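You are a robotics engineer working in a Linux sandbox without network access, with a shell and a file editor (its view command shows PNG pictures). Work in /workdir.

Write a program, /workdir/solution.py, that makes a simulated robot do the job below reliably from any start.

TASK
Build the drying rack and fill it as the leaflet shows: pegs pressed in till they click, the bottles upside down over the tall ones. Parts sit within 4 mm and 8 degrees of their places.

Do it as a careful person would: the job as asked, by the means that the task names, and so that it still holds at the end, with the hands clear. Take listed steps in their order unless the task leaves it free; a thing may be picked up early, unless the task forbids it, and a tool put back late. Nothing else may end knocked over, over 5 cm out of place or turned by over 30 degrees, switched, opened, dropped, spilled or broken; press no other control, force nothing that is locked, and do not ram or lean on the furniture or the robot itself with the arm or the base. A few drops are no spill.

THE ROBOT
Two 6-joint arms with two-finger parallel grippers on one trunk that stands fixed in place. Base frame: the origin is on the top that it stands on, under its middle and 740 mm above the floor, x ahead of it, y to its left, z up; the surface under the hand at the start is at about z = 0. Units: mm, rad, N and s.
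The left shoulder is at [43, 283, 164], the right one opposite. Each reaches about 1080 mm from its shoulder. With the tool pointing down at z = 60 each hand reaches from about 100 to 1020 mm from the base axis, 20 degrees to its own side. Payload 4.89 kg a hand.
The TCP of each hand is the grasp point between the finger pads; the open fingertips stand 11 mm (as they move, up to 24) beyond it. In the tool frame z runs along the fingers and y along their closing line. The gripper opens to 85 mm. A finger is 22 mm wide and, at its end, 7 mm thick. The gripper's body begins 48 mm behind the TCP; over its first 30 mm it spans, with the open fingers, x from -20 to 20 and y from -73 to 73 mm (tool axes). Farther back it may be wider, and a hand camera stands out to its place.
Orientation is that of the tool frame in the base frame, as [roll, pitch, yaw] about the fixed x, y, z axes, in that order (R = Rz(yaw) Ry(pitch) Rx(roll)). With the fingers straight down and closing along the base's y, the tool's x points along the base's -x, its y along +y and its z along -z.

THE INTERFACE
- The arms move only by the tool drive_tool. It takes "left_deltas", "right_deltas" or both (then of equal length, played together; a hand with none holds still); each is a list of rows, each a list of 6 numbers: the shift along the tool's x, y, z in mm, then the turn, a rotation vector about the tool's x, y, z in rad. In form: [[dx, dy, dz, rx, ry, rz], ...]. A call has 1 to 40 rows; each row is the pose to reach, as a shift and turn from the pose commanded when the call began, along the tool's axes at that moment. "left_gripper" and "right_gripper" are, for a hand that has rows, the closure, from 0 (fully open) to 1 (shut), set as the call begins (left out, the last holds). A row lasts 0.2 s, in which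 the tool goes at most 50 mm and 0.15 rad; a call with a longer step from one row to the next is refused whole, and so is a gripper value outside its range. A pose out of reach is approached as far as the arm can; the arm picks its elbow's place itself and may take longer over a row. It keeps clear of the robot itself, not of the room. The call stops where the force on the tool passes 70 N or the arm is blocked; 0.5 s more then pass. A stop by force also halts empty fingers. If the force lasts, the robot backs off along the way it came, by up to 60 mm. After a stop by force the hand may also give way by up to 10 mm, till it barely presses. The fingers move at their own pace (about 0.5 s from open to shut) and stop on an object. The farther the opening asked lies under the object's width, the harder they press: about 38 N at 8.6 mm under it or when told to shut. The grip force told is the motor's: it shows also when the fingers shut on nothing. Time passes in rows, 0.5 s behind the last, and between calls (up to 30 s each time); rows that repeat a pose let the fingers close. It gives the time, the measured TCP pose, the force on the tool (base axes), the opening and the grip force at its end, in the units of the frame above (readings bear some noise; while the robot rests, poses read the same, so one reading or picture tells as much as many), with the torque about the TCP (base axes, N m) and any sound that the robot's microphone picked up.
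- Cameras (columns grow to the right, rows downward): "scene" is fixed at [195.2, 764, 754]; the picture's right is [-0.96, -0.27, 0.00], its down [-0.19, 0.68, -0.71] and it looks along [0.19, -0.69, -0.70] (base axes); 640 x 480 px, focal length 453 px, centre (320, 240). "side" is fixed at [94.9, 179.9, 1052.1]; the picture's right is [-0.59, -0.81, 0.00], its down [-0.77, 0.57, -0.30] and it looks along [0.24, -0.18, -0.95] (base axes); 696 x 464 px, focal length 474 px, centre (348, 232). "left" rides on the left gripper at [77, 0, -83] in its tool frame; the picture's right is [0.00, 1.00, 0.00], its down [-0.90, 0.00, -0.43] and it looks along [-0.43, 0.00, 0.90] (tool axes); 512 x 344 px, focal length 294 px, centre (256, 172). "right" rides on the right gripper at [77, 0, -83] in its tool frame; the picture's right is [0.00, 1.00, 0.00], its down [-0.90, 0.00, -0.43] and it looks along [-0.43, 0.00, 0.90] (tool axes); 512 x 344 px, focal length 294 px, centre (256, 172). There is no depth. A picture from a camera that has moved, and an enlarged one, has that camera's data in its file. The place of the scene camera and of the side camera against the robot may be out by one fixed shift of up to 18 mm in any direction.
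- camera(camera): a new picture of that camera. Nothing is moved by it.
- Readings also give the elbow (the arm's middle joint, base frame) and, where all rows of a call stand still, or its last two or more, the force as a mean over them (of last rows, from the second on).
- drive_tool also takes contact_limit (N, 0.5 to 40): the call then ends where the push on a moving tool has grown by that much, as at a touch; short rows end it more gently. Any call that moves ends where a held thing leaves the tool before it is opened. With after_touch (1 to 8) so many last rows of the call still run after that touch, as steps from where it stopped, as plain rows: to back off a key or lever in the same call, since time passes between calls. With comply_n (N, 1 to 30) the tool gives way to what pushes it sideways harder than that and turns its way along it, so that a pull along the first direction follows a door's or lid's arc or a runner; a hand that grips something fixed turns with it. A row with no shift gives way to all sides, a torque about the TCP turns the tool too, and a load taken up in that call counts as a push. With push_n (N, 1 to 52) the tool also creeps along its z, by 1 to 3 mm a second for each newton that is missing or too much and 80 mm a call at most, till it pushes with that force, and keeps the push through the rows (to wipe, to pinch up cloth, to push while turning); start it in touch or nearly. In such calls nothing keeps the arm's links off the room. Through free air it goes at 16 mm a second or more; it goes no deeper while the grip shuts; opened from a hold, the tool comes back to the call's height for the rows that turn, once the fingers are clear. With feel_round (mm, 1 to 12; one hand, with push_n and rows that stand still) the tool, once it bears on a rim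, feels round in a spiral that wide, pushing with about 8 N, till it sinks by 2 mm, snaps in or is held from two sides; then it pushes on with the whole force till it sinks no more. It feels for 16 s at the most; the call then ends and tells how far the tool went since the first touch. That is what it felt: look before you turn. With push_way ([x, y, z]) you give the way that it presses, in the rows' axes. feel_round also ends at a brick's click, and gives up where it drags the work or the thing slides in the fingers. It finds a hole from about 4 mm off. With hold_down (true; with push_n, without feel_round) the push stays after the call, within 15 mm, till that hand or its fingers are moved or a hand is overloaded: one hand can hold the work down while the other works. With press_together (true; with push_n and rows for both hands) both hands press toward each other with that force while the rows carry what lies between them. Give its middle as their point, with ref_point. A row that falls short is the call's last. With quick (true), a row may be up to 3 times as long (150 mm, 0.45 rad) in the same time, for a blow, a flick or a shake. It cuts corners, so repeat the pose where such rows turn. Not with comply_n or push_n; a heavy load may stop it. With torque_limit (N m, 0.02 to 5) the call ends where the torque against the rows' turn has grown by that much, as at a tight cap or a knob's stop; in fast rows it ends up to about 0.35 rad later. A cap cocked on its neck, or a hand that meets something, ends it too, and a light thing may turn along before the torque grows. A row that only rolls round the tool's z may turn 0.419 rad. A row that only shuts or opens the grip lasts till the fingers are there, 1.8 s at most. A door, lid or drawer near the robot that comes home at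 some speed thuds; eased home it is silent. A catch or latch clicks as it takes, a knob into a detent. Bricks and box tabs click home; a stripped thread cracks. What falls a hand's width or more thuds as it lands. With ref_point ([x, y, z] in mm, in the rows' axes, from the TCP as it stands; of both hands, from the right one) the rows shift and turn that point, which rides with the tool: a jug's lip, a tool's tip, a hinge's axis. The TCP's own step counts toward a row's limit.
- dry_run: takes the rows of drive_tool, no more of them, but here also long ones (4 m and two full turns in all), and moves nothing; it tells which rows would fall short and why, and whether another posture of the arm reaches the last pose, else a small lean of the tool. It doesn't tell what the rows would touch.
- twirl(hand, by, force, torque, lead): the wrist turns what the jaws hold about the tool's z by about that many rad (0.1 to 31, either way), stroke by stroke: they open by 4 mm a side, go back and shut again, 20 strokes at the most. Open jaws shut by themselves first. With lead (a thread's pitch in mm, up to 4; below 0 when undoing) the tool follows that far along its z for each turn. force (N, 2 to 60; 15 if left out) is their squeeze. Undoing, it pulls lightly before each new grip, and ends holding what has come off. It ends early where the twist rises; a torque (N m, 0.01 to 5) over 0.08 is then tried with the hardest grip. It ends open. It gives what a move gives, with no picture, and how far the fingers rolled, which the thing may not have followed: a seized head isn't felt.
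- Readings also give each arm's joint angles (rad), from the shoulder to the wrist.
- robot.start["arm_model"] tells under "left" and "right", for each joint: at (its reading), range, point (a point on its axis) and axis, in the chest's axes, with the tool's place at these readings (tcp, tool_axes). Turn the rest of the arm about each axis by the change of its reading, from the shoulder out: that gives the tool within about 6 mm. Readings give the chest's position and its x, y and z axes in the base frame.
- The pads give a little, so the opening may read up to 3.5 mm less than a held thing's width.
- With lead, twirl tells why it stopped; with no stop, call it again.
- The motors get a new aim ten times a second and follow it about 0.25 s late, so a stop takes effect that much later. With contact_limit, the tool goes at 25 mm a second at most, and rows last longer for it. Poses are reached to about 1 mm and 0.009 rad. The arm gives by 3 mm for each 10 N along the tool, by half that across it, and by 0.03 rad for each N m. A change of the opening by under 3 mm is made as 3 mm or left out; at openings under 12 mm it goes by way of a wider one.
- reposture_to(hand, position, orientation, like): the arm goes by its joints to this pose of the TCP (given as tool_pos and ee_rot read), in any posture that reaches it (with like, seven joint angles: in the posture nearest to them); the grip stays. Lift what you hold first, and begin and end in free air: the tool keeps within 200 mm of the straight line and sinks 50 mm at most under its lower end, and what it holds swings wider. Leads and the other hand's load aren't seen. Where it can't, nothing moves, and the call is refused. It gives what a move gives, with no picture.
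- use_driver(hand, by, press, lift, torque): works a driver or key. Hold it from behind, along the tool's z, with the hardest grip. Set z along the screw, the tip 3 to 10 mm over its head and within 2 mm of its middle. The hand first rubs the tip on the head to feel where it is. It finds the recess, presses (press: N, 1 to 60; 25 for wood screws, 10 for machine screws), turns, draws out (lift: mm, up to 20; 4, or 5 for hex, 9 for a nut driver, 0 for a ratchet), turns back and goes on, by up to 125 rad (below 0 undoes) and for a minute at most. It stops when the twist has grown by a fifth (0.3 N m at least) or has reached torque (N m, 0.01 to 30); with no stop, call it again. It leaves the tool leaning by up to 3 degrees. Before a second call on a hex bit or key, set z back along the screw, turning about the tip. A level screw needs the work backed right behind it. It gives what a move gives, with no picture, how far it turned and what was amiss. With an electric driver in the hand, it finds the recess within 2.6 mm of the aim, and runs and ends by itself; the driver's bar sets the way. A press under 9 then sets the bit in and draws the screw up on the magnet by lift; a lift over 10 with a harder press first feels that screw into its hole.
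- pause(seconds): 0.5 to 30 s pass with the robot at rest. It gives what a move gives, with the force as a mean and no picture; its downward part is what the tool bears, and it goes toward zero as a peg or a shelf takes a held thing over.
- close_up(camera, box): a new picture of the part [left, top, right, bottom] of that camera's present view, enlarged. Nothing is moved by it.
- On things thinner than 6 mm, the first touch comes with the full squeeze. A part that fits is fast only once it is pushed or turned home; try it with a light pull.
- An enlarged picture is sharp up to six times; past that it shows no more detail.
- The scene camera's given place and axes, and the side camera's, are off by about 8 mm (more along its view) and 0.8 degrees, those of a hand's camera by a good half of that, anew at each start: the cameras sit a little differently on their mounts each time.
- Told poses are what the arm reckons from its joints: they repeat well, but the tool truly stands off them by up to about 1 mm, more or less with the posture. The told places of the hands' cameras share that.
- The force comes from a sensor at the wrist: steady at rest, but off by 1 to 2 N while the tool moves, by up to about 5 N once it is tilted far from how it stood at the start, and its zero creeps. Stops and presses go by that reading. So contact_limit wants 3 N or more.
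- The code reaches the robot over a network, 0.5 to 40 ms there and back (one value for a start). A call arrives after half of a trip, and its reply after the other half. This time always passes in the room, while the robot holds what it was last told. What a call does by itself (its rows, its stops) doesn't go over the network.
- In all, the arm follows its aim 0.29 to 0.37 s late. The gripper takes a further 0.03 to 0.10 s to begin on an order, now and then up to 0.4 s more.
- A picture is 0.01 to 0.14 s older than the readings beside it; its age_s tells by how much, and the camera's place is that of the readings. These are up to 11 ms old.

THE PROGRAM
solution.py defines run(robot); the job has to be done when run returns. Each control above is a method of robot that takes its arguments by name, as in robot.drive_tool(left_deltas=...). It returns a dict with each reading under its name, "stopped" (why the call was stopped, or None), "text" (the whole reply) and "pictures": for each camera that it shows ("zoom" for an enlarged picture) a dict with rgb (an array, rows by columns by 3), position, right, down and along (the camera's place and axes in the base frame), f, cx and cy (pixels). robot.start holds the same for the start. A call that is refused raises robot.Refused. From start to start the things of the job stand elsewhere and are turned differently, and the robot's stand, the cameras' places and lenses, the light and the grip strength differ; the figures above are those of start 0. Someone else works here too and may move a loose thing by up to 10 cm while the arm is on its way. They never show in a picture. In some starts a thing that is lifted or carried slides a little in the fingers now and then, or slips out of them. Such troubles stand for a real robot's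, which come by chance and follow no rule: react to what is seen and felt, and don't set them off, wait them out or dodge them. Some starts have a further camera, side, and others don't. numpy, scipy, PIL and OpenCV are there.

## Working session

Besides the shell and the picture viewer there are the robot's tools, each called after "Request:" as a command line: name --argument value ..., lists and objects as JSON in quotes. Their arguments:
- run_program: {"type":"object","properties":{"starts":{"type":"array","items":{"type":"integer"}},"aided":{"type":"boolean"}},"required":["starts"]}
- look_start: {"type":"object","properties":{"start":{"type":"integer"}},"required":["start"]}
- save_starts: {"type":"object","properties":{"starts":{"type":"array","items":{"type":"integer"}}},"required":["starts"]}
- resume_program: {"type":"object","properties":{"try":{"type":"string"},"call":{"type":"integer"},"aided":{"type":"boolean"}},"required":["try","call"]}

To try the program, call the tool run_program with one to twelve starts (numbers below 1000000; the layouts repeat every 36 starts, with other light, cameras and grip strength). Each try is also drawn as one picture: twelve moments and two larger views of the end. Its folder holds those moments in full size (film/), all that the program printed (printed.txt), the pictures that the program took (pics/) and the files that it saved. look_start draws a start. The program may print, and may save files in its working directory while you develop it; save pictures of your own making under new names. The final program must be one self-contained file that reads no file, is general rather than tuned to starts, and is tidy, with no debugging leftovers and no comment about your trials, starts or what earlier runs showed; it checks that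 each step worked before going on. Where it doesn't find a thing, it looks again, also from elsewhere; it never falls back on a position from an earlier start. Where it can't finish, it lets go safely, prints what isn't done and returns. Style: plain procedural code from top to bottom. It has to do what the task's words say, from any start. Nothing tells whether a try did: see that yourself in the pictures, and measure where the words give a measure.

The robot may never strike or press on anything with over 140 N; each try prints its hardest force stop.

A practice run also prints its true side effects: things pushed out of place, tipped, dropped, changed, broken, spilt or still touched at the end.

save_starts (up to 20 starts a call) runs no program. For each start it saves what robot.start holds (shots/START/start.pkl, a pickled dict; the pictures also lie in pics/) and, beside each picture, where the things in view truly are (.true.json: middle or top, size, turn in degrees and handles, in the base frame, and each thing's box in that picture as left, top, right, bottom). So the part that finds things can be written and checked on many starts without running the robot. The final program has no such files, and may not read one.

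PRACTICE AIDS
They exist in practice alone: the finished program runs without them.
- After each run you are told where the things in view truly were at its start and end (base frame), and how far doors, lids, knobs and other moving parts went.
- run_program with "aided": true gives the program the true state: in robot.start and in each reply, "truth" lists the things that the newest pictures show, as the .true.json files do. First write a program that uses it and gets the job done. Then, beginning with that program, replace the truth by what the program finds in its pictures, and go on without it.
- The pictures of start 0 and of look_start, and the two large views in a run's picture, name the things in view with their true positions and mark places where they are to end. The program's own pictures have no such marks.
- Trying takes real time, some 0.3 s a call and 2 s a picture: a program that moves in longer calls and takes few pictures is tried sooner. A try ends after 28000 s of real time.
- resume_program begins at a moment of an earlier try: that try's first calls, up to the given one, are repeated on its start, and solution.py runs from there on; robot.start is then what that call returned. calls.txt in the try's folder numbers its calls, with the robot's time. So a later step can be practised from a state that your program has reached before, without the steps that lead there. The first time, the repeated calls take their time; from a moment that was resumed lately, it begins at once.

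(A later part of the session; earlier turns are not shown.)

Request:
run_program --starts '[102,107,28,19,33,103]' --aided true

```text
start 102: the program ran to its end; ended at 1441 s after 1069 calls; force stops 0; side effects: none; picture: runs/040_start102/film.png
truly, at the start (base frame, mm): white peg deck middle [410.0, 250.0, 24.0], turned -90.0 degrees; small blue bottle middle [439.0, 43.0, 62.0], turned -140.0 degrees; small blue bottle middle [470.0, -394.0, 62.0], turned -60.0 degrees; small blue bottle middle [327.0, -496.0, 21.0], turned 175.0 degrees; black collar middle [267.0, 369.0, 15.0], turned 64.0 degrees; orange seal middle [315.0, -200.0, 17.0], turned -90.0 degrees; black collar middle [269.0, 181.0, 15.0], turned -169.0 degrees; orange seal middle [315.0, -275.0, 17.0], turned -90.0 degrees; teal brush holder middle [315.0, -355.0, 37.0], turned -90.0 degrees; pink neck brush middle [382.0, -355.0, 70.0], turned -90.0 degrees; tall green peg middle [230.0, -190.0, 51.0], turned -90.0 degrees; tall green peg middle [230.0, -245.0, 51.0], turned -90.0 degrees; tall green peg middle [230.0, -300.0, 51.0], turned -90.0 degrees; short yellow peg middle [255.0, 251.0, 12.0], turned -99.0 degrees; short yellow peg middle [208.0, 343.0, 12.0], turned -8.0 degrees; short yellow peg middle [167.0, 286.0, 6.0], turned -114.0 degrees
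truly, at the end (base frame, mm): white peg deck middle [322.0, -22.0, 36.0], turned -90.0 degrees; small blue bottle middle [362.0, 62.0, 79.0], turned -83.0 degrees; small blue bottle middle [363.0, 5.0, 79.0], turned -168.0 degrees; small blue bottle middle [363.0, -53.0, 79.0], turned -120.0 degrees; black collar middle [280.0, 6.0, 32.0], turned -30.0 degrees; orange seal middle [281.0, -49.0, 26.0], turned -63.0 degrees; black collar middle [280.0, 60.0, 32.0], turned 175.0 degrees; orange seal middle [280.0, -102.0, 26.0], turned -1.0 degrees; teal brush holder middle [362.0, -107.0, 54.0], turned -57.0 degrees; pink neck brush middle [361.0, -107.0, 91.0], turned -31.0 degrees; tall green peg middle [363.0, 62.0, 67.0], turned -76.0 degrees; tall green peg middle [362.0, 4.0, 67.0], turned -60.0 degrees; tall green peg middle [362.0, -54.0, 67.0], turned -61.0 degrees; short yellow peg middle [280.0, 6.0, 48.0], turned -108.0 degrees; short yellow peg middle [280.0, -103.0, 48.0], turned 0.0 degrees; short yellow peg middle [280.0, -49.0, 48.0], turned -15.0 degrees
Trouble: the yellow peg does not go into its place.
Trouble: the holder is no longer where it was.
Trouble: the holder is no longer where it was.
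Trouble: the holder lies otherwise than it seemed.
Trouble: the right arm was stopped: stopped in row 5 (right hand): the held thing left the tool; the commanded pose is now the measured one.
Trouble: the collar has slipped out of the right hand.
Trouble: the bottle is no longer where it was.
The rack is built and filled.

start 107: the program ran to its end; ended at 1291 s after 931 calls; force stops 0; side effects: none; picture: runs/040_start107/film.png
truly, at the start (base frame, mm): white peg deck middle [410.0, 250.0, 24.0], turned -90.0 degrees; small blue bottle middle [468.0, 25.0, 62.0], turned 46.0 degrees; small blue bottle middle [375.0, -248.0, 62.0], turned 163.0 degrees; small blue bottle middle [497.0, -414.0, 62.0], turned 30.0 degrees; black collar middle [273.0, 272.0, 15.0], turned 1.0 degrees; orange seal middle [315.0, -200.0, 17.0], turned -90.0 degrees; black collar middle [272.0, 153.0, 15.0], turned -144.0 degrees; orange seal middle [315.0, -275.0, 17.0], turned -90.0 degrees; teal brush holder middle [282.0, -371.0, 37.0], turned 104.0 degrees; pink neck brush middle [382.0, -355.0, 70.0], turned -90.0 degrees; tall green peg middle [230.0, -190.0, 51.0], turned -90.0 degrees; tall green peg middle [230.0, -245.0, 51.0], turned -90.0 degrees; tall green peg middle [230.0, -300.0, 51.0], turned -90.0 degrees; short yellow peg middle [259.0, 321.0, 12.0], turned -80.0 degrees; short yellow peg middle [213.0, 299.0, 12.0], turned 148.0 degrees; short yellow peg middle [255.0, 358.0, 12.0], turned 54.0 degrees
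truly, at the end (base frame, mm): white peg deck middle [322.0, -20.0, 36.0], turned -90.0 degrees; small blue bottle middle [361.0, 66.0, 79.0], turned 134.0 degrees; small blue bottle middle [361.0, 6.0, 79.0], turned -13.0 degrees; small blue bottle middle [363.0, -52.0, 79.0], turned 105.0 degrees; black collar middle [280.0, 8.0, 32.0], turned 2.0 degrees; orange seal middle [280.0, -46.0, 26.0], turned -62.0 degrees; black collar middle [279.0, 61.0, 32.0], turned -157.0 degrees; orange seal middle [279.0, -101.0, 26.0], turned -61.0 degrees; teal brush holder middle [362.0, -104.0, 54.0], turned 104.0 degrees; pink neck brush middle [363.0, -105.0, 91.0], turned -30.0 degrees; tall green peg middle [361.0, 64.0, 67.0], turned -75.0 degrees; tall green peg middle [361.0, 6.0, 67.0], turned -60.0 degrees; tall green peg middle [362.0, -52.0, 67.0], turned -60.0 degrees; short yellow peg middle [279.0, 7.0, 48.0], turned -18.0 degrees; short yellow peg middle [280.0, -101.0, 48.0], turned -65.0 degrees; short yellow peg middle [280.0, -47.0, 48.0], turned 11.0 degrees
Trouble: the yellow peg was missed by the fingers.
Trouble: the bottle lies otherwise than it seemed.
The rack is built and filled.

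start 28: the program ran to its end; ended at 721 s after 450 calls; force stops 0; side effects: none; picture: runs/040_start28/film.png
truly, at the start (base frame, mm): white peg deck middle [410.0, 250.0, 24.0], turned -90.0 degrees; small blue bottle middle [404.0, -193.0, 62.0], turned 139.0 degrees; small blue bottle middle [358.0, -414.0, 62.0], turned 88.0 degrees; small blue bottle middle [319.0, -488.0, 21.0], turned 1.0 degrees; black collar middle [177.0, 232.0, 12.0], turned 176.0 degrees; orange seal middle [315.0, -200.0, 17.0], turned -90.0 degrees; black collar middle [198.0, 86.0, 15.0], turned -72.0 degrees; orange seal middle [315.0, -275.0, 17.0], turned -90.0 degrees; teal brush holder middle [280.0, -343.0, 37.0], turned 152.0 degrees; pink neck brush middle [382.0, -355.0, 70.0], turned -90.0 degrees; tall green peg middle [230.0, -190.0, 51.0], turned -90.0 degrees; tall green peg middle [230.0, -245.0, 51.0], turned -90.0 degrees; tall green peg middle [230.0, -300.0, 51.0], turned -90.0 degrees; short yellow peg middle [260.0, 292.0, 12.0], turned -90.0 degrees; short yellow peg middle [200.0, 369.0, 12.0], turned -135.0 degrees; short yellow peg middle [270.0, 361.0, 12.0], turned -147.0 degrees
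truly, at the end (base frame, mm): white peg deck middle [321.0, -21.0, 36.0], turned -90.0 degrees; small blue bottle middle [404.0, -193.0, 62.0], turned 139.0 degrees; small blue bottle middle [358.0, -414.0, 62.0], turned 88.0 degrees; small blue bottle middle [319.0, -488.0, 21.0], turned 1.0 degrees; black collar middle [177.0, 232.0, 12.0], turned 176.0 degrees; orange seal middle [315.0, -200.0, 17.0], turned -90.0 degrees; black collar middle [198.0, 86.0, 15.0], turned -72.0 degrees; orange seal middle [315.0, -275.0, 17.0], turned -90.0 degrees; teal brush holder middle [280.0, -343.0, 37.0], turned 152.0 degrees; pink neck brush middle [382.0, -355.0, 70.0], turned -90.0 degrees; tall green peg middle [230.0, -190.0, 51.0], turned -90.0 degrees; tall green peg middle [230.0, -245.0, 51.0], turned -90.0 degrees; tall green peg middle [230.0, -300.0, 51.0], turned -90.0 degrees; short yellow peg middle [260.0, 292.0, 12.0], turned -90.0 degrees; short yellow peg middle [200.0, 369.0, 12.0], turned -135.0 degrees; short yellow peg middle [270.0, 361.0, 12.0], turned -147.0 degrees
Trouble: the left arm was stopped: stopped in row 6 (left hand): the held thing left the tool; the commanded pose is now the measured one.
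Trouble: the deck has slipped out of the left hand.
Trouble: the right camera could not be calibrated.
Trouble: the right camera could not be calibrated.
Trouble: the right camera could not be calibrated.
Trouble: the right camera could not be calibrated.
Stopping: a step has failed again and again.
Trouble: there is no free way for the right arm.
Trouble: there is no free way for the right arm.
Trouble: there is no free way for the right arm.
Trouble: there is no free way for the right arm.
Not done: the hands are not clear.
Not in place: green peg, green peg, green peg, yellow peg, yellow peg, yellow peg, yellow peg, holder, collar, collar, seal, seal, bottle, bottle, bottle, brush.

start 19: the program ran to its end; ended at 1365 s after 937 calls; force stops 0; side effects: none; picture: runs/040_start19/film.png
truly, at the start (base frame, mm): white peg deck middle [410.0, 250.0, 24.0], turned -90.0 degrees; small blue bottle middle [472.0, -117.0, 62.0], turned -20.0 degrees; small blue bottle middle [323.0, -332.0, 62.0], turned -179.0 degrees; small blue bottle middle [389.0, -302.0, 62.0], turned -171.0 degrees; black collar middle [163.0, 272.0, 9.0], turned 92.0 degrees; orange seal middle [315.0, -200.0, 17.0], turned -90.0 degrees; black collar middle [186.0, 386.0, 12.0], turned -84.0 degrees; orange seal middle [315.0, -275.0, 17.0], turned -90.0 degrees; teal brush holder middle [73.0, -306.0, 31.0], turned -134.0 degrees; pink neck brush middle [382.0, -355.0, 70.0], turned -90.0 degrees; tall green peg middle [230.0, -190.0, 51.0], turned -90.0 degrees; tall green peg middle [230.0, -245.0, 51.0], turned -90.0 degrees; tall green peg middle [230.0, -300.0, 51.0], turned -90.0 degrees; short yellow peg middle [254.0, 371.0, 12.0], turned -82.0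 degrees; short yellow peg middle [296.0, 327.0, 12.0], turned 46.0 degrees; short yellow peg middle [291.0, 372.0, 12.0], turned 4.0 degrees
truly, at the end (base frame, mm): white peg deck middle [321.0, -18.0, 36.0], turned -90.0 degrees; small blue bottle middle [361.0, 9.0, 79.0], turned -174.0 degrees; small blue bottle middle [362.0, 66.0, 79.0], turned 118.0 degrees; small blue bottle middle [361.0, -51.0, 79.0], turned -10.0 degrees; black collar middle [280.0, 63.0, 32.0], turned 92.0 degrees; orange seal middle [280.0, -44.0, 26.0], turned -62.0 degrees; black collar middle [278.0, 8.0, 32.0], turned -123.0 degrees; orange seal middle [280.0, -99.0, 26.0], turned -62.0 degrees; pink neck brush middle [361.0, -103.0, 91.0], turned -30.0 degrees; tall green peg middle [361.0, 66.0, 67.0], turned -76.0 degrees; tall green peg middle [361.0, 8.0, 67.0], turned -61.0 degrees; tall green peg middle [361.0, -50.0, 67.0], turned -60.0 degrees; short yellow peg middle [279.0, 10.0, 48.0], turned 169.0 degrees; short yellow peg middle [279.0, -98.0, 48.0], turned -58.0 degrees; short yellow peg middle [279.0, -44.0, 48.0], turned 27.0 degrees; short yellow peg middle [279.0, 64.0, 48.0], turned -154.0 degrees
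Trouble: the green peg lies otherwise than it seemed.
The rack is built and filled.

start 33: the program ran to its end; ended at 1531 s after 1101 calls; force stops 0; side effects: none; picture: runs/040_start33/film.png
truly, at the start (base frame, mm): white peg deck middle [410.0, 350.0, 24.0], turned -90.0 degrees; small blue bottle middle [450.0, 31.0, 62.0], turned -178.0 degrees; small blue bottle middle [448.0, -156.0, 62.0], turned -29.0 degrees; small blue bottle middle [351.0, -390.0, 21.0], turned -10.0 degrees; black collar middle [285.0, 449.0, 15.0], turned 87.0 degrees; orange seal middle [315.0, -100.0, 17.0], turned -90.0 degrees; black collar middle [190.0, 207.0, 14.0], turned 144.0 degrees; orange seal middle [315.0, -175.0, 17.0], turned -90.0 degrees; teal brush holder middle [309.0, -300.0, 37.0], turned 141.0 degrees; pink neck brush middle [382.0, -255.0, 70.0], turned -90.0 degrees; tall green peg middle [230.0, -90.0, 51.0], turned -90.0 degrees; tall green peg middle [230.0, -145.0, 51.0], turned -90.0 degrees; tall green peg middle [230.0, -200.0, 51.0], turned -90.0 degrees; short yellow peg middle [169.0, 463.0, 6.0], turned 135.0 degrees; short yellow peg middle [186.0, 346.0, 6.0], turned -92.0 degrees; short yellow peg middle [183.0, 384.0, 10.0], turned 138.0 degrees
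truly, at the end (base frame, mm): white peg deck middle [319.0, 81.0, 36.0], turned -90.0 degrees; small blue bottle middle [360.0, 166.0, 79.0], turned -62.0 degrees; small blue bottle middle [360.0, 107.0, 79.0], turned -165.0 degrees; small blue bottle middle [358.0, 50.0, 79.0], turned 61.0 degrees; black collar middle [276.0, 109.0, 32.0], turned 12.0 degrees; orange seal middle [277.0, 55.0, 26.0], turned -75.0 degrees; black collar middle [277.0, 162.0, 32.0], turned 176.0 degrees; orange seal middle [275.0, 0.0, 26.0], turned -63.0 degrees; teal brush holder middle [358.0, -4.0, 54.0], turned -171.0 degrees; pink neck brush middle [360.0, -3.0, 91.0], turned -45.0 degrees; tall green peg middle [360.0, 165.0, 67.0], turned -87.0 degrees; tall green peg middle [359.0, 107.0, 67.0], turned -75.0 degrees; tall green peg middle [359.0, 49.0, 67.0], turned -79.0 degrees; short yellow peg middle [277.0, 1.0, 48.0], turned -59.0 degrees; short yellow peg middle [277.0, 55.0, 48.0], turned 40.0 degrees; short yellow peg middle [277.0, 109.0, 48.0], turned 81.0 degrees
Trouble: the yellow peg has slid in the right hand.
Trouble: the holder has slid in the right hand.
The rack is built and filled.

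start 103: the program ran to its end; ended at 1340 s after 928 calls; force stops 0; side effects: none; picture: runs/040_start103/film.png
truly, at the start (base frame, mm): white peg deck middle [410.0, 250.0, 24.0], turned -90.0 degrees; small blue bottle middle [477.0, -117.0, 62.0], turned -81.0 degrees; small blue bottle middle [576.0, -294.0, 21.0], turned 83.0 degrees; small blue bottle middle [552.0, -489.0, 21.0], turned 51.0 degrees; black collar middle [287.0, 310.0, 15.0], turned -90.0 degrees; orange seal middle [315.0, -200.0, 17.0], turned -90.0 degrees; black collar middle [278.0, 154.0, 15.0], turned -3.0 degrees; orange seal middle [315.0, -275.0, 17.0], turned -90.0 degrees; teal brush holder middle [232.0, -402.0, 37.0], turned -103.0 degrees; pink neck brush middle [382.0, -355.0, 70.0], turned -90.0 degrees; tall green peg middle [230.0, -190.0, 51.0], turned -90.0 degrees; tall green peg middle [230.0, -245.0, 51.0], turned -90.0 degrees; tall green peg middle [230.0, -300.0, 51.0], turned -90.0 degrees; short yellow peg middle [163.0, 303.0, 6.0], turned 48.0 degrees; short yellow peg middle [263.0, 349.0, 12.0], turned -97.0 degrees; short yellow peg middle [165.0, 250.0, 6.0], turned 20.0 degrees
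truly, at the end (base frame, mm): white peg deck middle [318.0, -20.0, 36.0], turned -90.0 degrees; small blue bottle middle [358.0, 65.0, 79.0], turned -160.0 degrees; small blue bottle middle [358.0, 6.0, 79.0], turned 128.0 degrees; small blue bottle middle [357.0, -51.0, 79.0], turned 24.0 degrees; black collar middle [276.0, 8.0, 32.0], turned -101.0 degrees; orange seal middle [275.0, -46.0, 26.0], turned -63.0 degrees; black collar middle [276.0, 61.0, 32.0], turned -16.0 degrees; orange seal middle [275.0, -101.0, 26.0], turned 59.0 degrees; teal brush holder middle [357.0, -105.0, 54.0], turned -73.0 degrees; pink neck brush middle [358.0, -104.0, 91.0], turned -31.0 degrees; tall green peg middle [358.0, 64.0, 67.0], turned -79.0 degrees; tall green peg middle [358.0, 6.0, 67.0], turned -60.0 degrees; tall green peg middle [358.0, -52.0, 67.0], turned -63.0 degrees; short yellow peg middle [276.0, 7.0, 48.0], turned -156.0 degrees; short yellow peg middle [276.0, -46.0, 48.0], turned -40.0 degrees; short yellow peg middle [276.0, 61.0, 48.0], turned -135.0 degrees
The rack is built and filled.
```

```bash
cd /workdir && grep -h "reconcile" runs/040_start*/log.txt | cut -c1-260; echo; grep -v "^   #" runs/040_start28/log.txt | cut -c1-220 | tail -90
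```

```text
   reconcile [2, 3, 4, 5, 6] [0.89 0.93 0.91 0.94 0.96] [410.02 250.18  11.71] offsets [ 0.   -0.04  0.02  0.   -0.04 -0.  ] misfit 0.15 [ 1.47 -0.4   2.65 -0.31  0.37  0.51]
   reconcile [14, 15, 16, 17, 18] [0.88 0.91 0.92 0.95 0.91] [320.82 -20.63  23.6 ] offsets [-0.   -0.09  0.02 -0.01 -0.09 -0.01] misfit 0.17 [ 2.1  -0.59  3.42 -0.34  0.24  0.67]
   reconcile [19, 20, 21, 22, 23] [0.92 0.92 0.91 0.94 0.92] [319.49 -20.18  23.59] offsets [ 0.    0.03  0.04 -0.03 -0.31 -0.  ] misfit 0.16 [-1.59 -0.72 -3.37 -0.5   0.33 -0.06]
   reconcile [2, 3, 4, 5, 6] [0.93 0.93 0.89 0.94 0.95] [409.67 250.31  11.18] offsets [-0.    0.01  0.    0.    0.01  0.  ] misfit 0.13 [-7.81  0.66  0.27  0.08  0.25  0.6 ]
   reconcile [14, 15, 16, 17, 18] [0.9  0.91 0.94 0.91 0.92] [320.5  -20.19  23.6 ] offsets [ 0.    0.01 -0.05  0.03 -0.02  0.  ] misfit 0.13 [-7.75  0.95  0.41  0.17  0.21  0.59]
   reconcile [19, 20, 21, 22, 23] [0.91 0.93 0.93 0.94 0.88] [319.8  -19.93  23.6 ] offsets [ 0.   -0.07  0.02 -0.03 -0.03  0.  ] misfit 0.20 [ 6.32  6.06  2.67 -0.57  0.17 -0.26]
   reconcile [2, 3, 4, 5, 6] [0.87 0.91 0.89 0.9  0.92] [409.97 249.98  10.99] offsets [ 0.   -0.04 -0.04 -0.06  0.01 -0.  ] misfit 0.10 [ 4.73  3.8   6.82  0.4  -0.4  -0.11]
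   reconcile [14, 15, 16, 17, 18] [0.88 0.91 0.94 0.92 0.89] [319.7  -20.4   23.59] offsets [ 0.   -0.12  0.01 -0.08  0.04 -0.  ] misfit 0.16 [ 5.1   4.54  6.4   0.54 -0.46 -0.  ]
   reconcile [19, 20, 21, 22, 23] [0.93 0.95 0.94 0.96 0.9 ] [319.88 -20.8   23.6 ] offsets [-0.   -0.02  0.01 -0.04 -0.   -0.  ] misfit 0.12 [ 1.26  2.3   3.77  0.58  0.05 -0.11]
   reconcile [2, 3, 4, 5, 6] [0.92 0.93 0.91 0.95 0.96] [409.72 250.    11.43] offsets [ 0.    0.   -0.07 -0.09  0.02 -0.  ] misfit 0.09 [ 1.79 -2.84 -4.91 -0.36  0.01 -0.04]
   reconcile [14, 15, 16, 17, 18] [0.94 0.92 0.95 0.96 0.94] [319.5  -20.04  23.6 ] offsets [ 0.   -0.03 -0.02 -0.04  0.02 -0.  ] misfit 0.15 [ 1.77 -2.75 -5.11 -0.31 -0.01  0.2 ]
   reconcile [19, 20, 21, 22, 23] [0.91 0.95 0.94 0.96 0.88] [319.09 -20.6   23.6 ] offsets [-0.    0.04  0.04 -0.01 -0.11  0.  ] misfit 0.11 [ 1.95 -0.38 -0.76 -0.23  0.15  0.17]
   reconcile [2, 3, 4, 5, 6] [0.9  0.95 0.92 0.92 0.93] [409.99 250.12  11.15] offsets [ 0.    0.04 -0.04 -0.03 -0.03 -0.  ] misfit 0.15 [ 4.88  1.7  -5.51 -0.13 -0.12 -0.15]
   reconcile [20, 21, 22, 23, 24] [0.9  0.9  0.93 0.88 0.95] [321.05 -21.07  23.6 ] offsets [-0.   -0.04 -0.04  0.01 -0.05 -0.  ] misfit 0.19 [ 5.4   2.24 -5.42 -0.04 -0.21 -0.12]
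   reconcile [2, 3, 4, 5, 6] [0.91 0.95 0.92 0.95 0.95] [409.93 350.84  11.62] offsets [ 0.    0.09 -0.13 -0.04  0.   -0.  ] misfit 0.18 [ 4.94 -0.89  2.68 -0.15  0.28  0.01]
   reconcile [14, 15, 16, 17, 18] [0.93 0.93 0.95 0.92 0.95] [320.18  82.14  23.6 ] offsets [ 0.    0.02 -0.03  0.05  0.02 -0.  ] misfit 0.23 [ 5.33 -0.74  2.38 -0.14  0.17  0.3 ]
   reconcile [19, 20, 21, 22, 23] [0.94 0.93 0.94 0.92 0.83] [319.53  81.46  23.6 ] offsets [ 0.    0.05 -0.02 -0.01 -0.03 -0.  ] misfit 0.10 [ 0.67  1.38  4.88 -0.31  0.35 -0.56]

  scan v0 left {'deck': 1}
  scan v1 right {'deck': 1}
take ['deck', (0, 0)] #10 t5
  plan deck [407.89 246.03   7.6 ] z[0. 0. 1.] m0.87: left put lean 0 pitch 0 grip [ 0.    1.8  33.18] open 16.4
calibrate ['left'] #10 t5
   reconcile [2, 3, 4, 5, 6] [0.9  0.95 0.92 0.92 0.93] [409.99 250.12  11.15] offsets [ 0.    0.04 -0.04 -0.03 -0.03 -0.  ] misfit 0.15 [ 4.88  1.7  -5.51 -0.13 -0.12 -0.15]
   fit measure_tray tray v[7] [320.44 -19.79  -0.01] d[-0.08  0.01 -0.01] 0.0deg m0.85 s1.00 
  scan v8 left {'yellow peg': 3, 'collar': 1, 'deck': 1}
  plan deck [409.56 250.64  10.81] z[-0.  0.  1.] m0.92: left put lean 0 pitch 0 grip [ 0.    1.8  33.18] open 16.4
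  scan v9 left {'yellow peg': 3, 'collar': 2, 'deck': 1}
   fit take deck v[10] [409.5  250.22  11.02] d[-0.05 -0.23  0.1 ] 0.2deg m0.89 s0.79 
   fit take deck v[8, 10] [409.53 250.43  10.92] d[-0.01 -0.02  0.01] 0.0deg m0.90 s0.97 
   fit take deck v[11] [409.59 250.33  10.8 ] d[ 0.06 -0.11 -0.12] 0.1deg m0.91 s0.74 
   fit take deck v[8, 10, 11] [409.55 250.4   10.89] d[ 0.02 -0.03 -0.03] 0.0deg m0.90 s0.97 
   close left True err [-0.1  -0.06  0.77] gap 8.0 grip 29.9 F [0.2, 0.2, 0.5]
!! Trouble: the left arm was stopped: stopped in row 6 (left hand): the held thing left the tool; the commanded pose is now the measured one. #67
!! Trouble: the deck has slipped out of the left hand. #67
survey [] #67 t59
  scan v12 left {'yellow peg': 4, 'collar': 2, 'deck': 1}
take ['deck', (0, 0)] #72 t61
  plan deck [410.25 250.24  12.43] z[0.01 0.   1.  ] m0.89: left put lean 1 pitch 0 grip [ 0.    1.8  33.18] open 16.4
   fit measure_tray tray v[13] [320.3  -19.52  -0.  ] d[-0.07  0.01 -0.  ] 0.0deg m0.87 s1.00 
  scan v14 left {'yellow peg': 4, 'collar': 2, 'deck': 1}
  plan deck [409.96 250.52  11.04] z[-0.  0.  1.] m0.92: left put lean 0 pitch 0 grip [ 0.    1.8  33.18] open 16.4
  scan v15 left {'yellow peg': 4, 'collar': 2, 'deck': 1}
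   fit take deck v[16] [409.84 249.98  11.2 ] d[-0.04 -0.27  0.06] 0.2deg m0.89 s0.79 
   fit take deck v[14, 16] [409.89 250.24  11.15] d[ 0.01 -0.01  0.  ] 0.0deg m0.89 s0.97 
   fit take deck v[17] [409.8  250.15  10.82] d[-0.09 -0.09 -0.33] 0.2deg m0.91 s0.76 
   fit take deck v[14, 16, 17] [409.84 250.23  11.02] d[-0.05 -0.01 -0.13] 0.1deg m0.89 s0.97 
   close left True err [ 0.5   0.24 -0.1 ] gap 8.0 grip 30.5 F [0.7, -0.7, 0.6]
put ['left', (0, 0)] #103 t90
   fit check_grip deck v[18] [322.61 -20.08 139.94] d[ 0.3  -0.01 -0.39] 0.1deg m0.87 s0.60 
   fit find_in_hand deck v[18] [322.62 -20.09 139.92] d[ 0.31 -0.02 -0.41] 0.1deg m0.87 s0.60 
   let go at [320.73 -20.35  25.52] tilt 0.1 lean 0 F [0.4, -0.6, 0.1]
   fit is_seated deck v[19] [320.71 -20.17  23.59] d[ 0.42 -0.64 -0.01] 0.0deg m0.86 s0.79 
   seated deck (0, 0) True
checkpoint 0 call 121 time 109.3
calibrate ['left'] #121 t109
   reconcile [20, 21, 22, 23, 24] [0.9  0.9  0.93 0.88 0.95] [321.05 -21.07  23.6 ] offsets [-0.   -0.04 -0.04  0.01 -0.05 -0.  ] misfit 0.19 [ 5.4   2.24 -5.42 -0.04 -0.21 -0.12]
calibrate ['right'] #146 t128
!! Trouble: the right camera could not be calibrated. #212
calibrate ['right'] #212 t252
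!! Trouble: the right camera could not be calibrated. #282
calibrate ['right'] #282 t390
!! Trouble: the right camera could not be calibrated. #352
calibrate ['right'] #352 t528
!! Trouble: the right camera could not be calibrated. #422
!! Stopping: a step has failed again and again. #422
clear_hands [] #422 t666
!! Trouble: there is no free way for the right arm. #429
clear_hands [] #429 t679
!! Trouble: there is no free way for the right arm. #436
clear_hands [] #436 t693
!! Trouble: there is no free way for the right arm. #443
clear_hands [] #443 t707
!! Trouble: there is no free way for the right arm. #450
!! Not done: the hands are not clear. #450
!! Not in place: green peg, green peg, green peg, yellow peg, yellow peg, yellow peg, yellow peg, holder, collar, collar, seal, seal, bottle, bottle, bottle, brush. #450
end 450 720.6 MB 382.48 cpu 22.898723852
```

```bash
cd /workdir && cat dev/p4_finding.py
```

```text
# ---------------------------------------------------------------- finding things

def known(kind):
    return [thing for thing in job["things"] if thing["kind"] == kind]


def loose(kind=None):
    """The parts that are not yet in their places."""
    return [thing for thing in job["things"] if "views" in thing and kind in (None, thing["kind"])]


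def place_of(thing):
    return thing["pose"][:3, 3]


def held(hand):
    load = job["load"][hand]
    return {"kind": load["kind"], "pose": tool(hand) @ load["grip"]}


def forget(thing):
    job["things"] = [other for other in job["things"] if other is not thing]


def is_clear(thing):
    return thing["match"] > 0.5 and thing["in sight"] > 0.45


def upended(thing):
    """A part turned end for end about the middle of its coloured length."""
    bare = LENGTH["brush"] - BRISTLES if thing["kind"] == "brush" else 0
    return dict(thing, pose=thing["pose"] @ turn(np.pi * X, -bare * Z))


def blobs(mask, least):
    """The pixels of each patch of a mask that is not too small, the largest first."""
    _, labels, stats, _ = cv2.connectedComponentsWithStats(np.uint8(mask))
    found = []
    for label in np.argsort(-stats[1:, 4])[:(stats[1:, 4] > least).sum()] + 1:
        left, top, width, height = stats[label, :4]
        found.append(np.argwhere(labels[top:top + height, left:left + width] == label)[:, ::-1] + (left, top))
    return found


def find_tray(view):
    """The tray, if all of it shows; or None."""
    for pixels in blobs((colour_map(view, "teal") > 0.5) & ~view["robot"], 3000)[:1]:
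        middle, size, degrees = cv2.minAreaRect(np.float32(on_level(view, pixels, TRAY_RIM)[:, :2]))
        short = turn(np.radians(degrees + 90 * (size[0] > size[1])) * Z)[:3, 0]
        tray = {"kind": "tray", "pose": frame(np.r_[middle, 0], Z, short * np.sign(short[0]))}
        tray = fit(tray, [view], (8, 5, 3, 2), (30, 30, 4, 0.001))
        return tray if is_clear(tray) and np.allclose(sorted(size), np.multiply(TRAY_HALF, 2), atol=25) else None
    return None


def find_deck(view, level=BOARD[2][1] + DECK_THICKNESS):
    """The deck, by the pattern of its sockets, with its face at about this height; or None."""
    spots = [[on_level(view, pixels.mean(0), level + SOCKET_HEIGHT) for pixels in
              blobs((colour_map(view, colour) > 0.5) & ~view["robot"], 40)[:20]] for colour in ("yellow", "green")]
    poses = []
    for yellow, green, a, b in itertools.product(*spots, SOCKET_TOPS[:4], SOCKET_TOPS[4:]):
        if abs(np.linalg.norm(green - yellow) - np.linalg.norm(b - a)) < 9:
            pose = frame((green + yellow) / 2, Z, green - yellow) @ np.linalg.inv(frame((a + b) / 2, Z, b - a))
            farther = np.linalg.norm(b - a) / np.linalg.norm(green - yellow) - 1
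            poses.append(shifted(pose, farther * ((green + yellow) / 2 - camera(view)[:3, 3])))
    if not poses:
        return None
    pixels = project(view, apply(np.array(poses), (SOCKET_TOPS[:, None] + 5.5 * ROUND[::3]).reshape(-1, 3)))[0]
    votes = (sample(colour_map(view, "yellow"), pixels[:, :32]).sum(1)
             + sample(colour_map(view, "green"), pixels[:, 32:]).sum(1))
    hidden = sample(np.pad(np.float32(view["robot"]), 1, constant_values=1), pixels + 1).sum(1)
    decks = [fit({"kind": "deck", "pose": poses[best]}, [view], (8, 6, 4, 3, 2), (30, 30, 15, 0.15))
             for best in {np.argmax(votes), np.argmax(votes + 0.2 * hidden)} if votes[best] > 22]
    return max(filter(is_clear, decks), key=lambda deck: deck["match"], default=None)


def find_leaflet(views):
    """Note where the leaflet leans behind the tray; or, if no view tells, all the room that it may take."""
    tries = [{"kind": "leaflet", "pose": job["board"] @ frame(LEAFLET_MIDDLE + y * Y, LEAFLET_FACING)}
             for y in range(-90, 91, 30)]
    fits = [fit(leaflet, views, (25, 15, 8, 4, 2), (20, 40, 2, 0.01)) for leaflet in tries if views]
    fits = sorted((leaflet for leaflet in fits if leaflet["match"] > 0.3), key=lambda leaflet: -leaflet["match"])
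    for leaflet in known("leaflet"):
        forget(leaflet)
    job["things"] += fits[:1] or [tries[0], tries[-1]]


def silhouette(view, thing, only_coloured=False):
    """A mask of the pixels that a part covers."""
    kind = thing["kind"]
    rims = [apply(thing["pose"], radius * ROUND + (height - LENGTH[kind] / 2) * Z) for height, radius in OUTLINES[kind]]
    if only_coloured and kind in RINGS:
        hole = np.logical_and(paint(view, [rims[2]]), paint(view, [rims[3]]))
        return np.uint8((paint(view, [np.r_[rims[0], rims[1]]]) > 0) & ~hole)
    parts = [np.r_[a, b] for a, b in zip(rims, rims[1:])]
    if only_coloured and kind == "brush":
        return np.uint8((paint(view, parts[:2]) > 0) & (paint(view, parts[3:]) == 0))
    return np.uint8(paint(view, parts) > 0)


def ground(point):
    """The height of the deck, a rail, the board or the table under a point."""
    floors = [(deck["pose"], [(-h, h) for h in DECK_HALF], place_of(deck)[2]) for deck in known("deck")]
    floors += [(job["board"], spans[:2], spans[2][1]) for spans in RAILS + [BOARD]]
    for pose, spans, height in floors:
        if all(low < value < high for value, (low, high) in zip(apply(np.linalg.inv(pose), [point])[0], spans)):
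            return height
    return 0.0


def resting_height(kind, axis):
    """How high the middle of a part is above its lowest point."""
    return LENGTH[kind] / 2 * abs(axis[2]) + RADIUS[kind] * np.hypot(*axis[:2])


def settle(thing):
    """Take the noise out of the pose of a lying peg, a flat ring or the standing brush, as they rest on the ground."""
    kind, axis = thing["kind"], thing["pose"][:3, 2]
    stands = kind in RINGS + ("brush",) and axis[2] > 0.98
    if thing["views"] and (stands or "peg" in kind and abs(axis[2]) < 0.2):
        height, axis = (LENGTH[kind] / 2, Z) if stands else (RADIUS[kind], axis * (1, 1, 0))
        pose = frame(np.r_[place_of(thing)[:2], ground(place_of(thing)) + height], axis)
        resting = fit(dict(thing, pose=pose), thing["views"], (3, 2, 1.2), (5, 5, 0.05, 0.001))
        ends = apply(resting["pose"], np.outer((-0.4, 0.4), LENGTH[kind] * Z))
        if (agrees(thing, resting, 25 if kind == "brush" else 5, 12) and resting["match"] > thing["match"] - 0.08
                and (stands or distances(ends, job["fixtures"]).min() > 3)):
            thing.update(resting)


def slide_onto(view, thing, evidence, pixels):
    """Slide a part over the table till its shape best covers a patch of its colour; gives a score and the part."""
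    shape = silhouette(view, thing, only_coloured=True)
    left, top, width, tall = cv2.boundingRect(shape)
    (middle,), (scale,) = project(view, [place_of(thing)])
    shrink = min(1.0, scale / (1.0 if thing["kind"] in RINGS else RADIUS[thing["kind"]] / 5))
    if min(width, tall) * shrink < 4:
        return 0.0, thing
    low, high = np.maximum(pixels.min(0) - (width, tall), 0), pixels.max(0) + (width, tall)
    patch, shape = [cv2.resize(np.float32(image), None, None, shrink, shrink, cv2.INTER_AREA) for image in
                    (evidence[low[1]:high[1], low[0]:high[0]], shape[top:top + tall, left:left + width])]
    shape = np.pad(shape, 4)
    whole = cv2.fillConvexPoly(shape.copy(), cv2.convexHull(cv2.findNonZero(shape)), 1)
    band = cv2.dilate(whole, np.ones((5, 5))) - whole
    response = cv2.filter2D(patch, -1, shape / shape.sum() - 0.6 * band / band.sum(), anchor=(4, 4),
                            borderType=cv2.BORDER_CONSTANT)
    _, score, _, corner = cv2.minMaxLoc(response)
    place = on_level(view, middle + np.divide(corner, shrink) + low - (left, top), place_of(thing)[2])
    covered = min(shape.sum() / shrink ** 2 / len(pixels), 1)
    return score + 0.1 * covered, dict(thing, pose=shifted(thing["pose"], place - place_of(thing)))


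def guesses(view, kind, evidence, pixels, families):
    """Ways for a part to rest that would explain a patch of its colour: the best from each family of axes."""
    def guess(axis, middle):
        height = resting_height(kind, axis)
        floor = ground(on_level(view, middle, DECK_LEVEL / 2 + height) - (axis[2] > 0) * LENGTH[kind] / 2 * axis)
        place = on_level(view, middle, floor + height)
        return slide_onto(view, {"kind": kind, "pose": frame(place, axis)}, evidence, pixels)

    rough = [sorted((guess(axis, pixels.mean(0)) for axis in axes), key=lambda entry: -entry[0]) for axes in families]
    found = [guess(thing["pose"][:3, 2], project(view, [place_of(thing)])[0][0])
             for family in rough for _, thing in family[:2]]
    return [thing for score, thing in found if score > max(0.33, max(entry[0] for entry in found) - 0.2)]


def best_fit(candidates, views):
    """The best of some poses of a part, each tried both ways round, though a slim one never stands on its tip.

    A poor fit is tried again from nearby.
    """
    def best_of(things):
        things = things + [upended(thing) for thing in things if thing["kind"] not in RINGS + ("deck",)]
        things = [thing for thing in things if thing["kind"] not in SLIM or thing["pose"][2, 2] > -0.85]
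        return max((fit(thing, views) for thing in things), key=lambda thing: thing["match"] + 0.2 * thing["in sight"])

    best = best_of(candidates)
    if best["kind"] == "collar" and best["match"] < 0.85:
        return best_of([best] + [dict(thing, pose=shifted(thing["pose"], 3.5 * way))
                                 for thing in candidates for way in ROUND[::4]])
    if abs(best["pose"][2, 2]) < 0.5 and (best["kind"] == "brush" or 0.4 < best["match"] < 0.75):
        return best_of([dict(best, pose=best["pose"] @ turn(0 * Z, by * Z)) for by in (0, -8, 8, -16, 16)])
    return best


def recognise(view, kind, evidence, pixels):
    """The part that shows as a patch of its colour, or None. One that has fallen may also lean on something."""
    best = None
    for families in (AT_REST, LEANING) if kind in job["fallen"] else (AT_REST,):
        candidates = [] if best and best["match"] > 0.8 else guesses(view, kind, evidence, pixels, families)
        found = best_fit(candidates, [view]) if candidates else None
        if found and is_clear(found) and (best is None or found["match"] > best["match"] + 0.04):
            best = found
    return best


def mouth_end(holder, view):
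    """1 if the dark mouth of the holder is at its top, -1 if it is at the other end, 0 if the view does not tell."""
    pose, half = fit(holder, [view], (3, 2, 1.2), (3, 3, 3, 0.1))["pose"], LENGTH["holder"] / 2
    eye = apply(np.linalg.inv(pose), [camera(view)[:3, 3]])[0]
    pixels = project(view, apply(pose, np.sign(eye[2]) * half * Z + np.multiply.outer((11, 14.5), ROUND)))[0]
    shows = sample(np.pad(colour_map(view, "teal") * ~view["robot"], 1), pixels + 1)[1] > 0.5
    if abs(eye[2]) < half + 0.22 * np.hypot(*eye[:2]) or shows.mean() < 0.75:
        return 0
    inside, rim = sample(view["smooth"], pixels).sum(-1) + 10
    return np.sign(eye[2] * (np.median(rim / inside) - 1.3))


def right_way_round(thing, views):
    """A part, or the same upended if the views show it so. The holder is told by its mouth alone."""
    if thing["kind"] != "holder":
        return best_fit([thing], views)
    return upended(thing) if sum(mouth_end(thing, view) for view in views) < 0 else thing


def is_on_table(point):
    x, y, _ = apply(np.linalg.inv(job["board"]), [point])[0]
    return -370 < x < 400 and abs(y) < 590 and np.hypot(*point[:2]) > 65


def is_on_deck(thing):
    places = [apply(np.linalg.inv(deck["pose"]), [place_of(thing)])[0] for deck in known("deck") if deck is not thing]
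    return any((np.abs(place[:2]) < np.add(DECK_HALF, 10)).all() for place in places)


def detect(view, kind, explained):
    """Add the parts of a kind that show in a view outside the explained pixels, and mark their pixels too."""
    member = colour_map(view, COLOUR[kind])
    for pixels in blobs((member > 0.5) | view["robot"], 25) if COLOUR[kind] == "black" else ():
        explained[tuple(pixels.T[::-1])] |= view["robot"][tuple(pixels.T[::-1])].any()
    for _ in range(2):
        count = len(job["things"])
        for pixels in blobs((member > 0.5) & ~explained, 25)[:25]:
            place = on_level(view, pixels.mean(0), 20)
            area = (~explained[tuple(pixels.T[::-1])]).sum() * project(view, [place])[1][0] ** 2
            if not (0.4 * RADIUS[kind] ** 2 + 70 < area < 60000 and is_on_table(place)):
                continue
            thing = recognise(view, kind, np.where(explained, 0, member - 0.5), pixels)
            if thing is None or not is_on_table(place_of(thing)):
                continue
            taken = [solid for other in known(kind) for solid in part_solids(other)] if kind in RINGS else room_solids()
            if distances(thing["pose"][None, :3, 3], taken)[0] > LENGTH[kind] / 2 * (kind in RINGS) - 2:
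                job["things"].append(dict(thing, views=[view]))
                explained |= cv2.dilate(silhouette(view, thing), np.ones((5, 5))) > 0
        if len(job["things"]) == count:
            break


def scan(view):
    """Bring what is known of the loose parts up to date with a view. Till a camera is calibrated, it only
    serves to find the deck."""
    if view["hand"] in job["calibrated"]:
        follow_board(view)
        for thing in loose():
            again = fit(thing, [view], (4, 2, 1.5), (4, 4, 3, 0.1))
            if is_clear(again):
                thing["views"] = thing["views"][-1:] + [view]
                thing.update(fit(thing, thing["views"], (3, 2, 1.2)))
            elif again["in sight"] > 0.7 and again["match"] < 0.35:
                forget(thing)
            elif again["in sight"] > 0.45 and len(thing["views"]) == 1 and is_on_deck(thing):
                forget(thing)
    deck = None if known("deck") else find_deck(view)
    if deck is not None:
        job["things"].append(dict(deck, views=[]))
    if view["hand"] not in job["calibrated"] or not known("deck"):
        return
    follow_deck()
    explained = view["robot"].copy()
    for thing in job["things"]:
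        if thing["kind"] in OUTLINES:
            mask = silhouette(view, thing)
        else:
            coloured = {"deck": slice(2, None), "tray": slice(5 if loose("deck") else 4)}.get(thing["kind"], slice(1))
            mask = paint(view, [corners(solid) for solid in part_solids(thing)[coloured]])
        explained |= cv2.dilate(mask, np.ones((5, 5))) > 0
    for kind in ("bottle", "brush", "green peg", "holder", "yellow peg", "seal", "collar"):
        detect(view, kind, explained)
    view["maps"].clear()


def balance_colours(view, tray):
    """Take the colour cast of a camera from the bare board beside the tray."""
    spots = [(x, y, BOARD[2][1]) for x in np.r_[-118:-85:8, 90:180:8] for y in range(-120, 121, 8)]
    pixels = np.int32(project(view, apply(tray["pose"], spots))[0])
    pixels = pixels[((pixels >= 0) & (pixels < view["rgb"].shape[1::-1])).all(1)]
    wood = np.median(view["rgb"][tuple(pixels.T[::-1])][~view["robot"][tuple(pixels.T[::-1])]], 0)
    job["balance"][view["hand"]] = WOOD * wood[1] / wood
    view["maps"].clear()


def set_fixtures(pose):
    """The table, the furniture and all that is fixed on the board, from the pose of the tray's place on it."""
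    job["board"] = pose = shifted(pose, -pose[2, 3] * Z)
    job["fixtures"] = [box(np.eye(4), ((-900, 900), (-2000, 2000), (-100, 0)))]
    job["fixtures"] += [box(pose, spans) for spans in [BOARD] + RAILS + CHOCKS + FURNITURE]
    job["fixtures"] += [cylinder(*apply(pose, [(x, y, 0), (x, y, top)]), radius) for x, y, radius, top in STANDS]


def follow_board(view):
    """The tray has some play on the board, and the board on the table; so its own edges and stands are looked for."""
    middle = frame(np.mean(BOARD[0]) * X)
    board = fit({"kind": "board", "pose": job["board"] @ middle}, [view], (5, 3, 2, 1.2), (1, 1, 0.01, 0.0001))
    if board["match"] > 0.4 and board["in sight"] > 0.15:
        set_fixtures(board["pose"] @ np.linalg.inv(middle))
```

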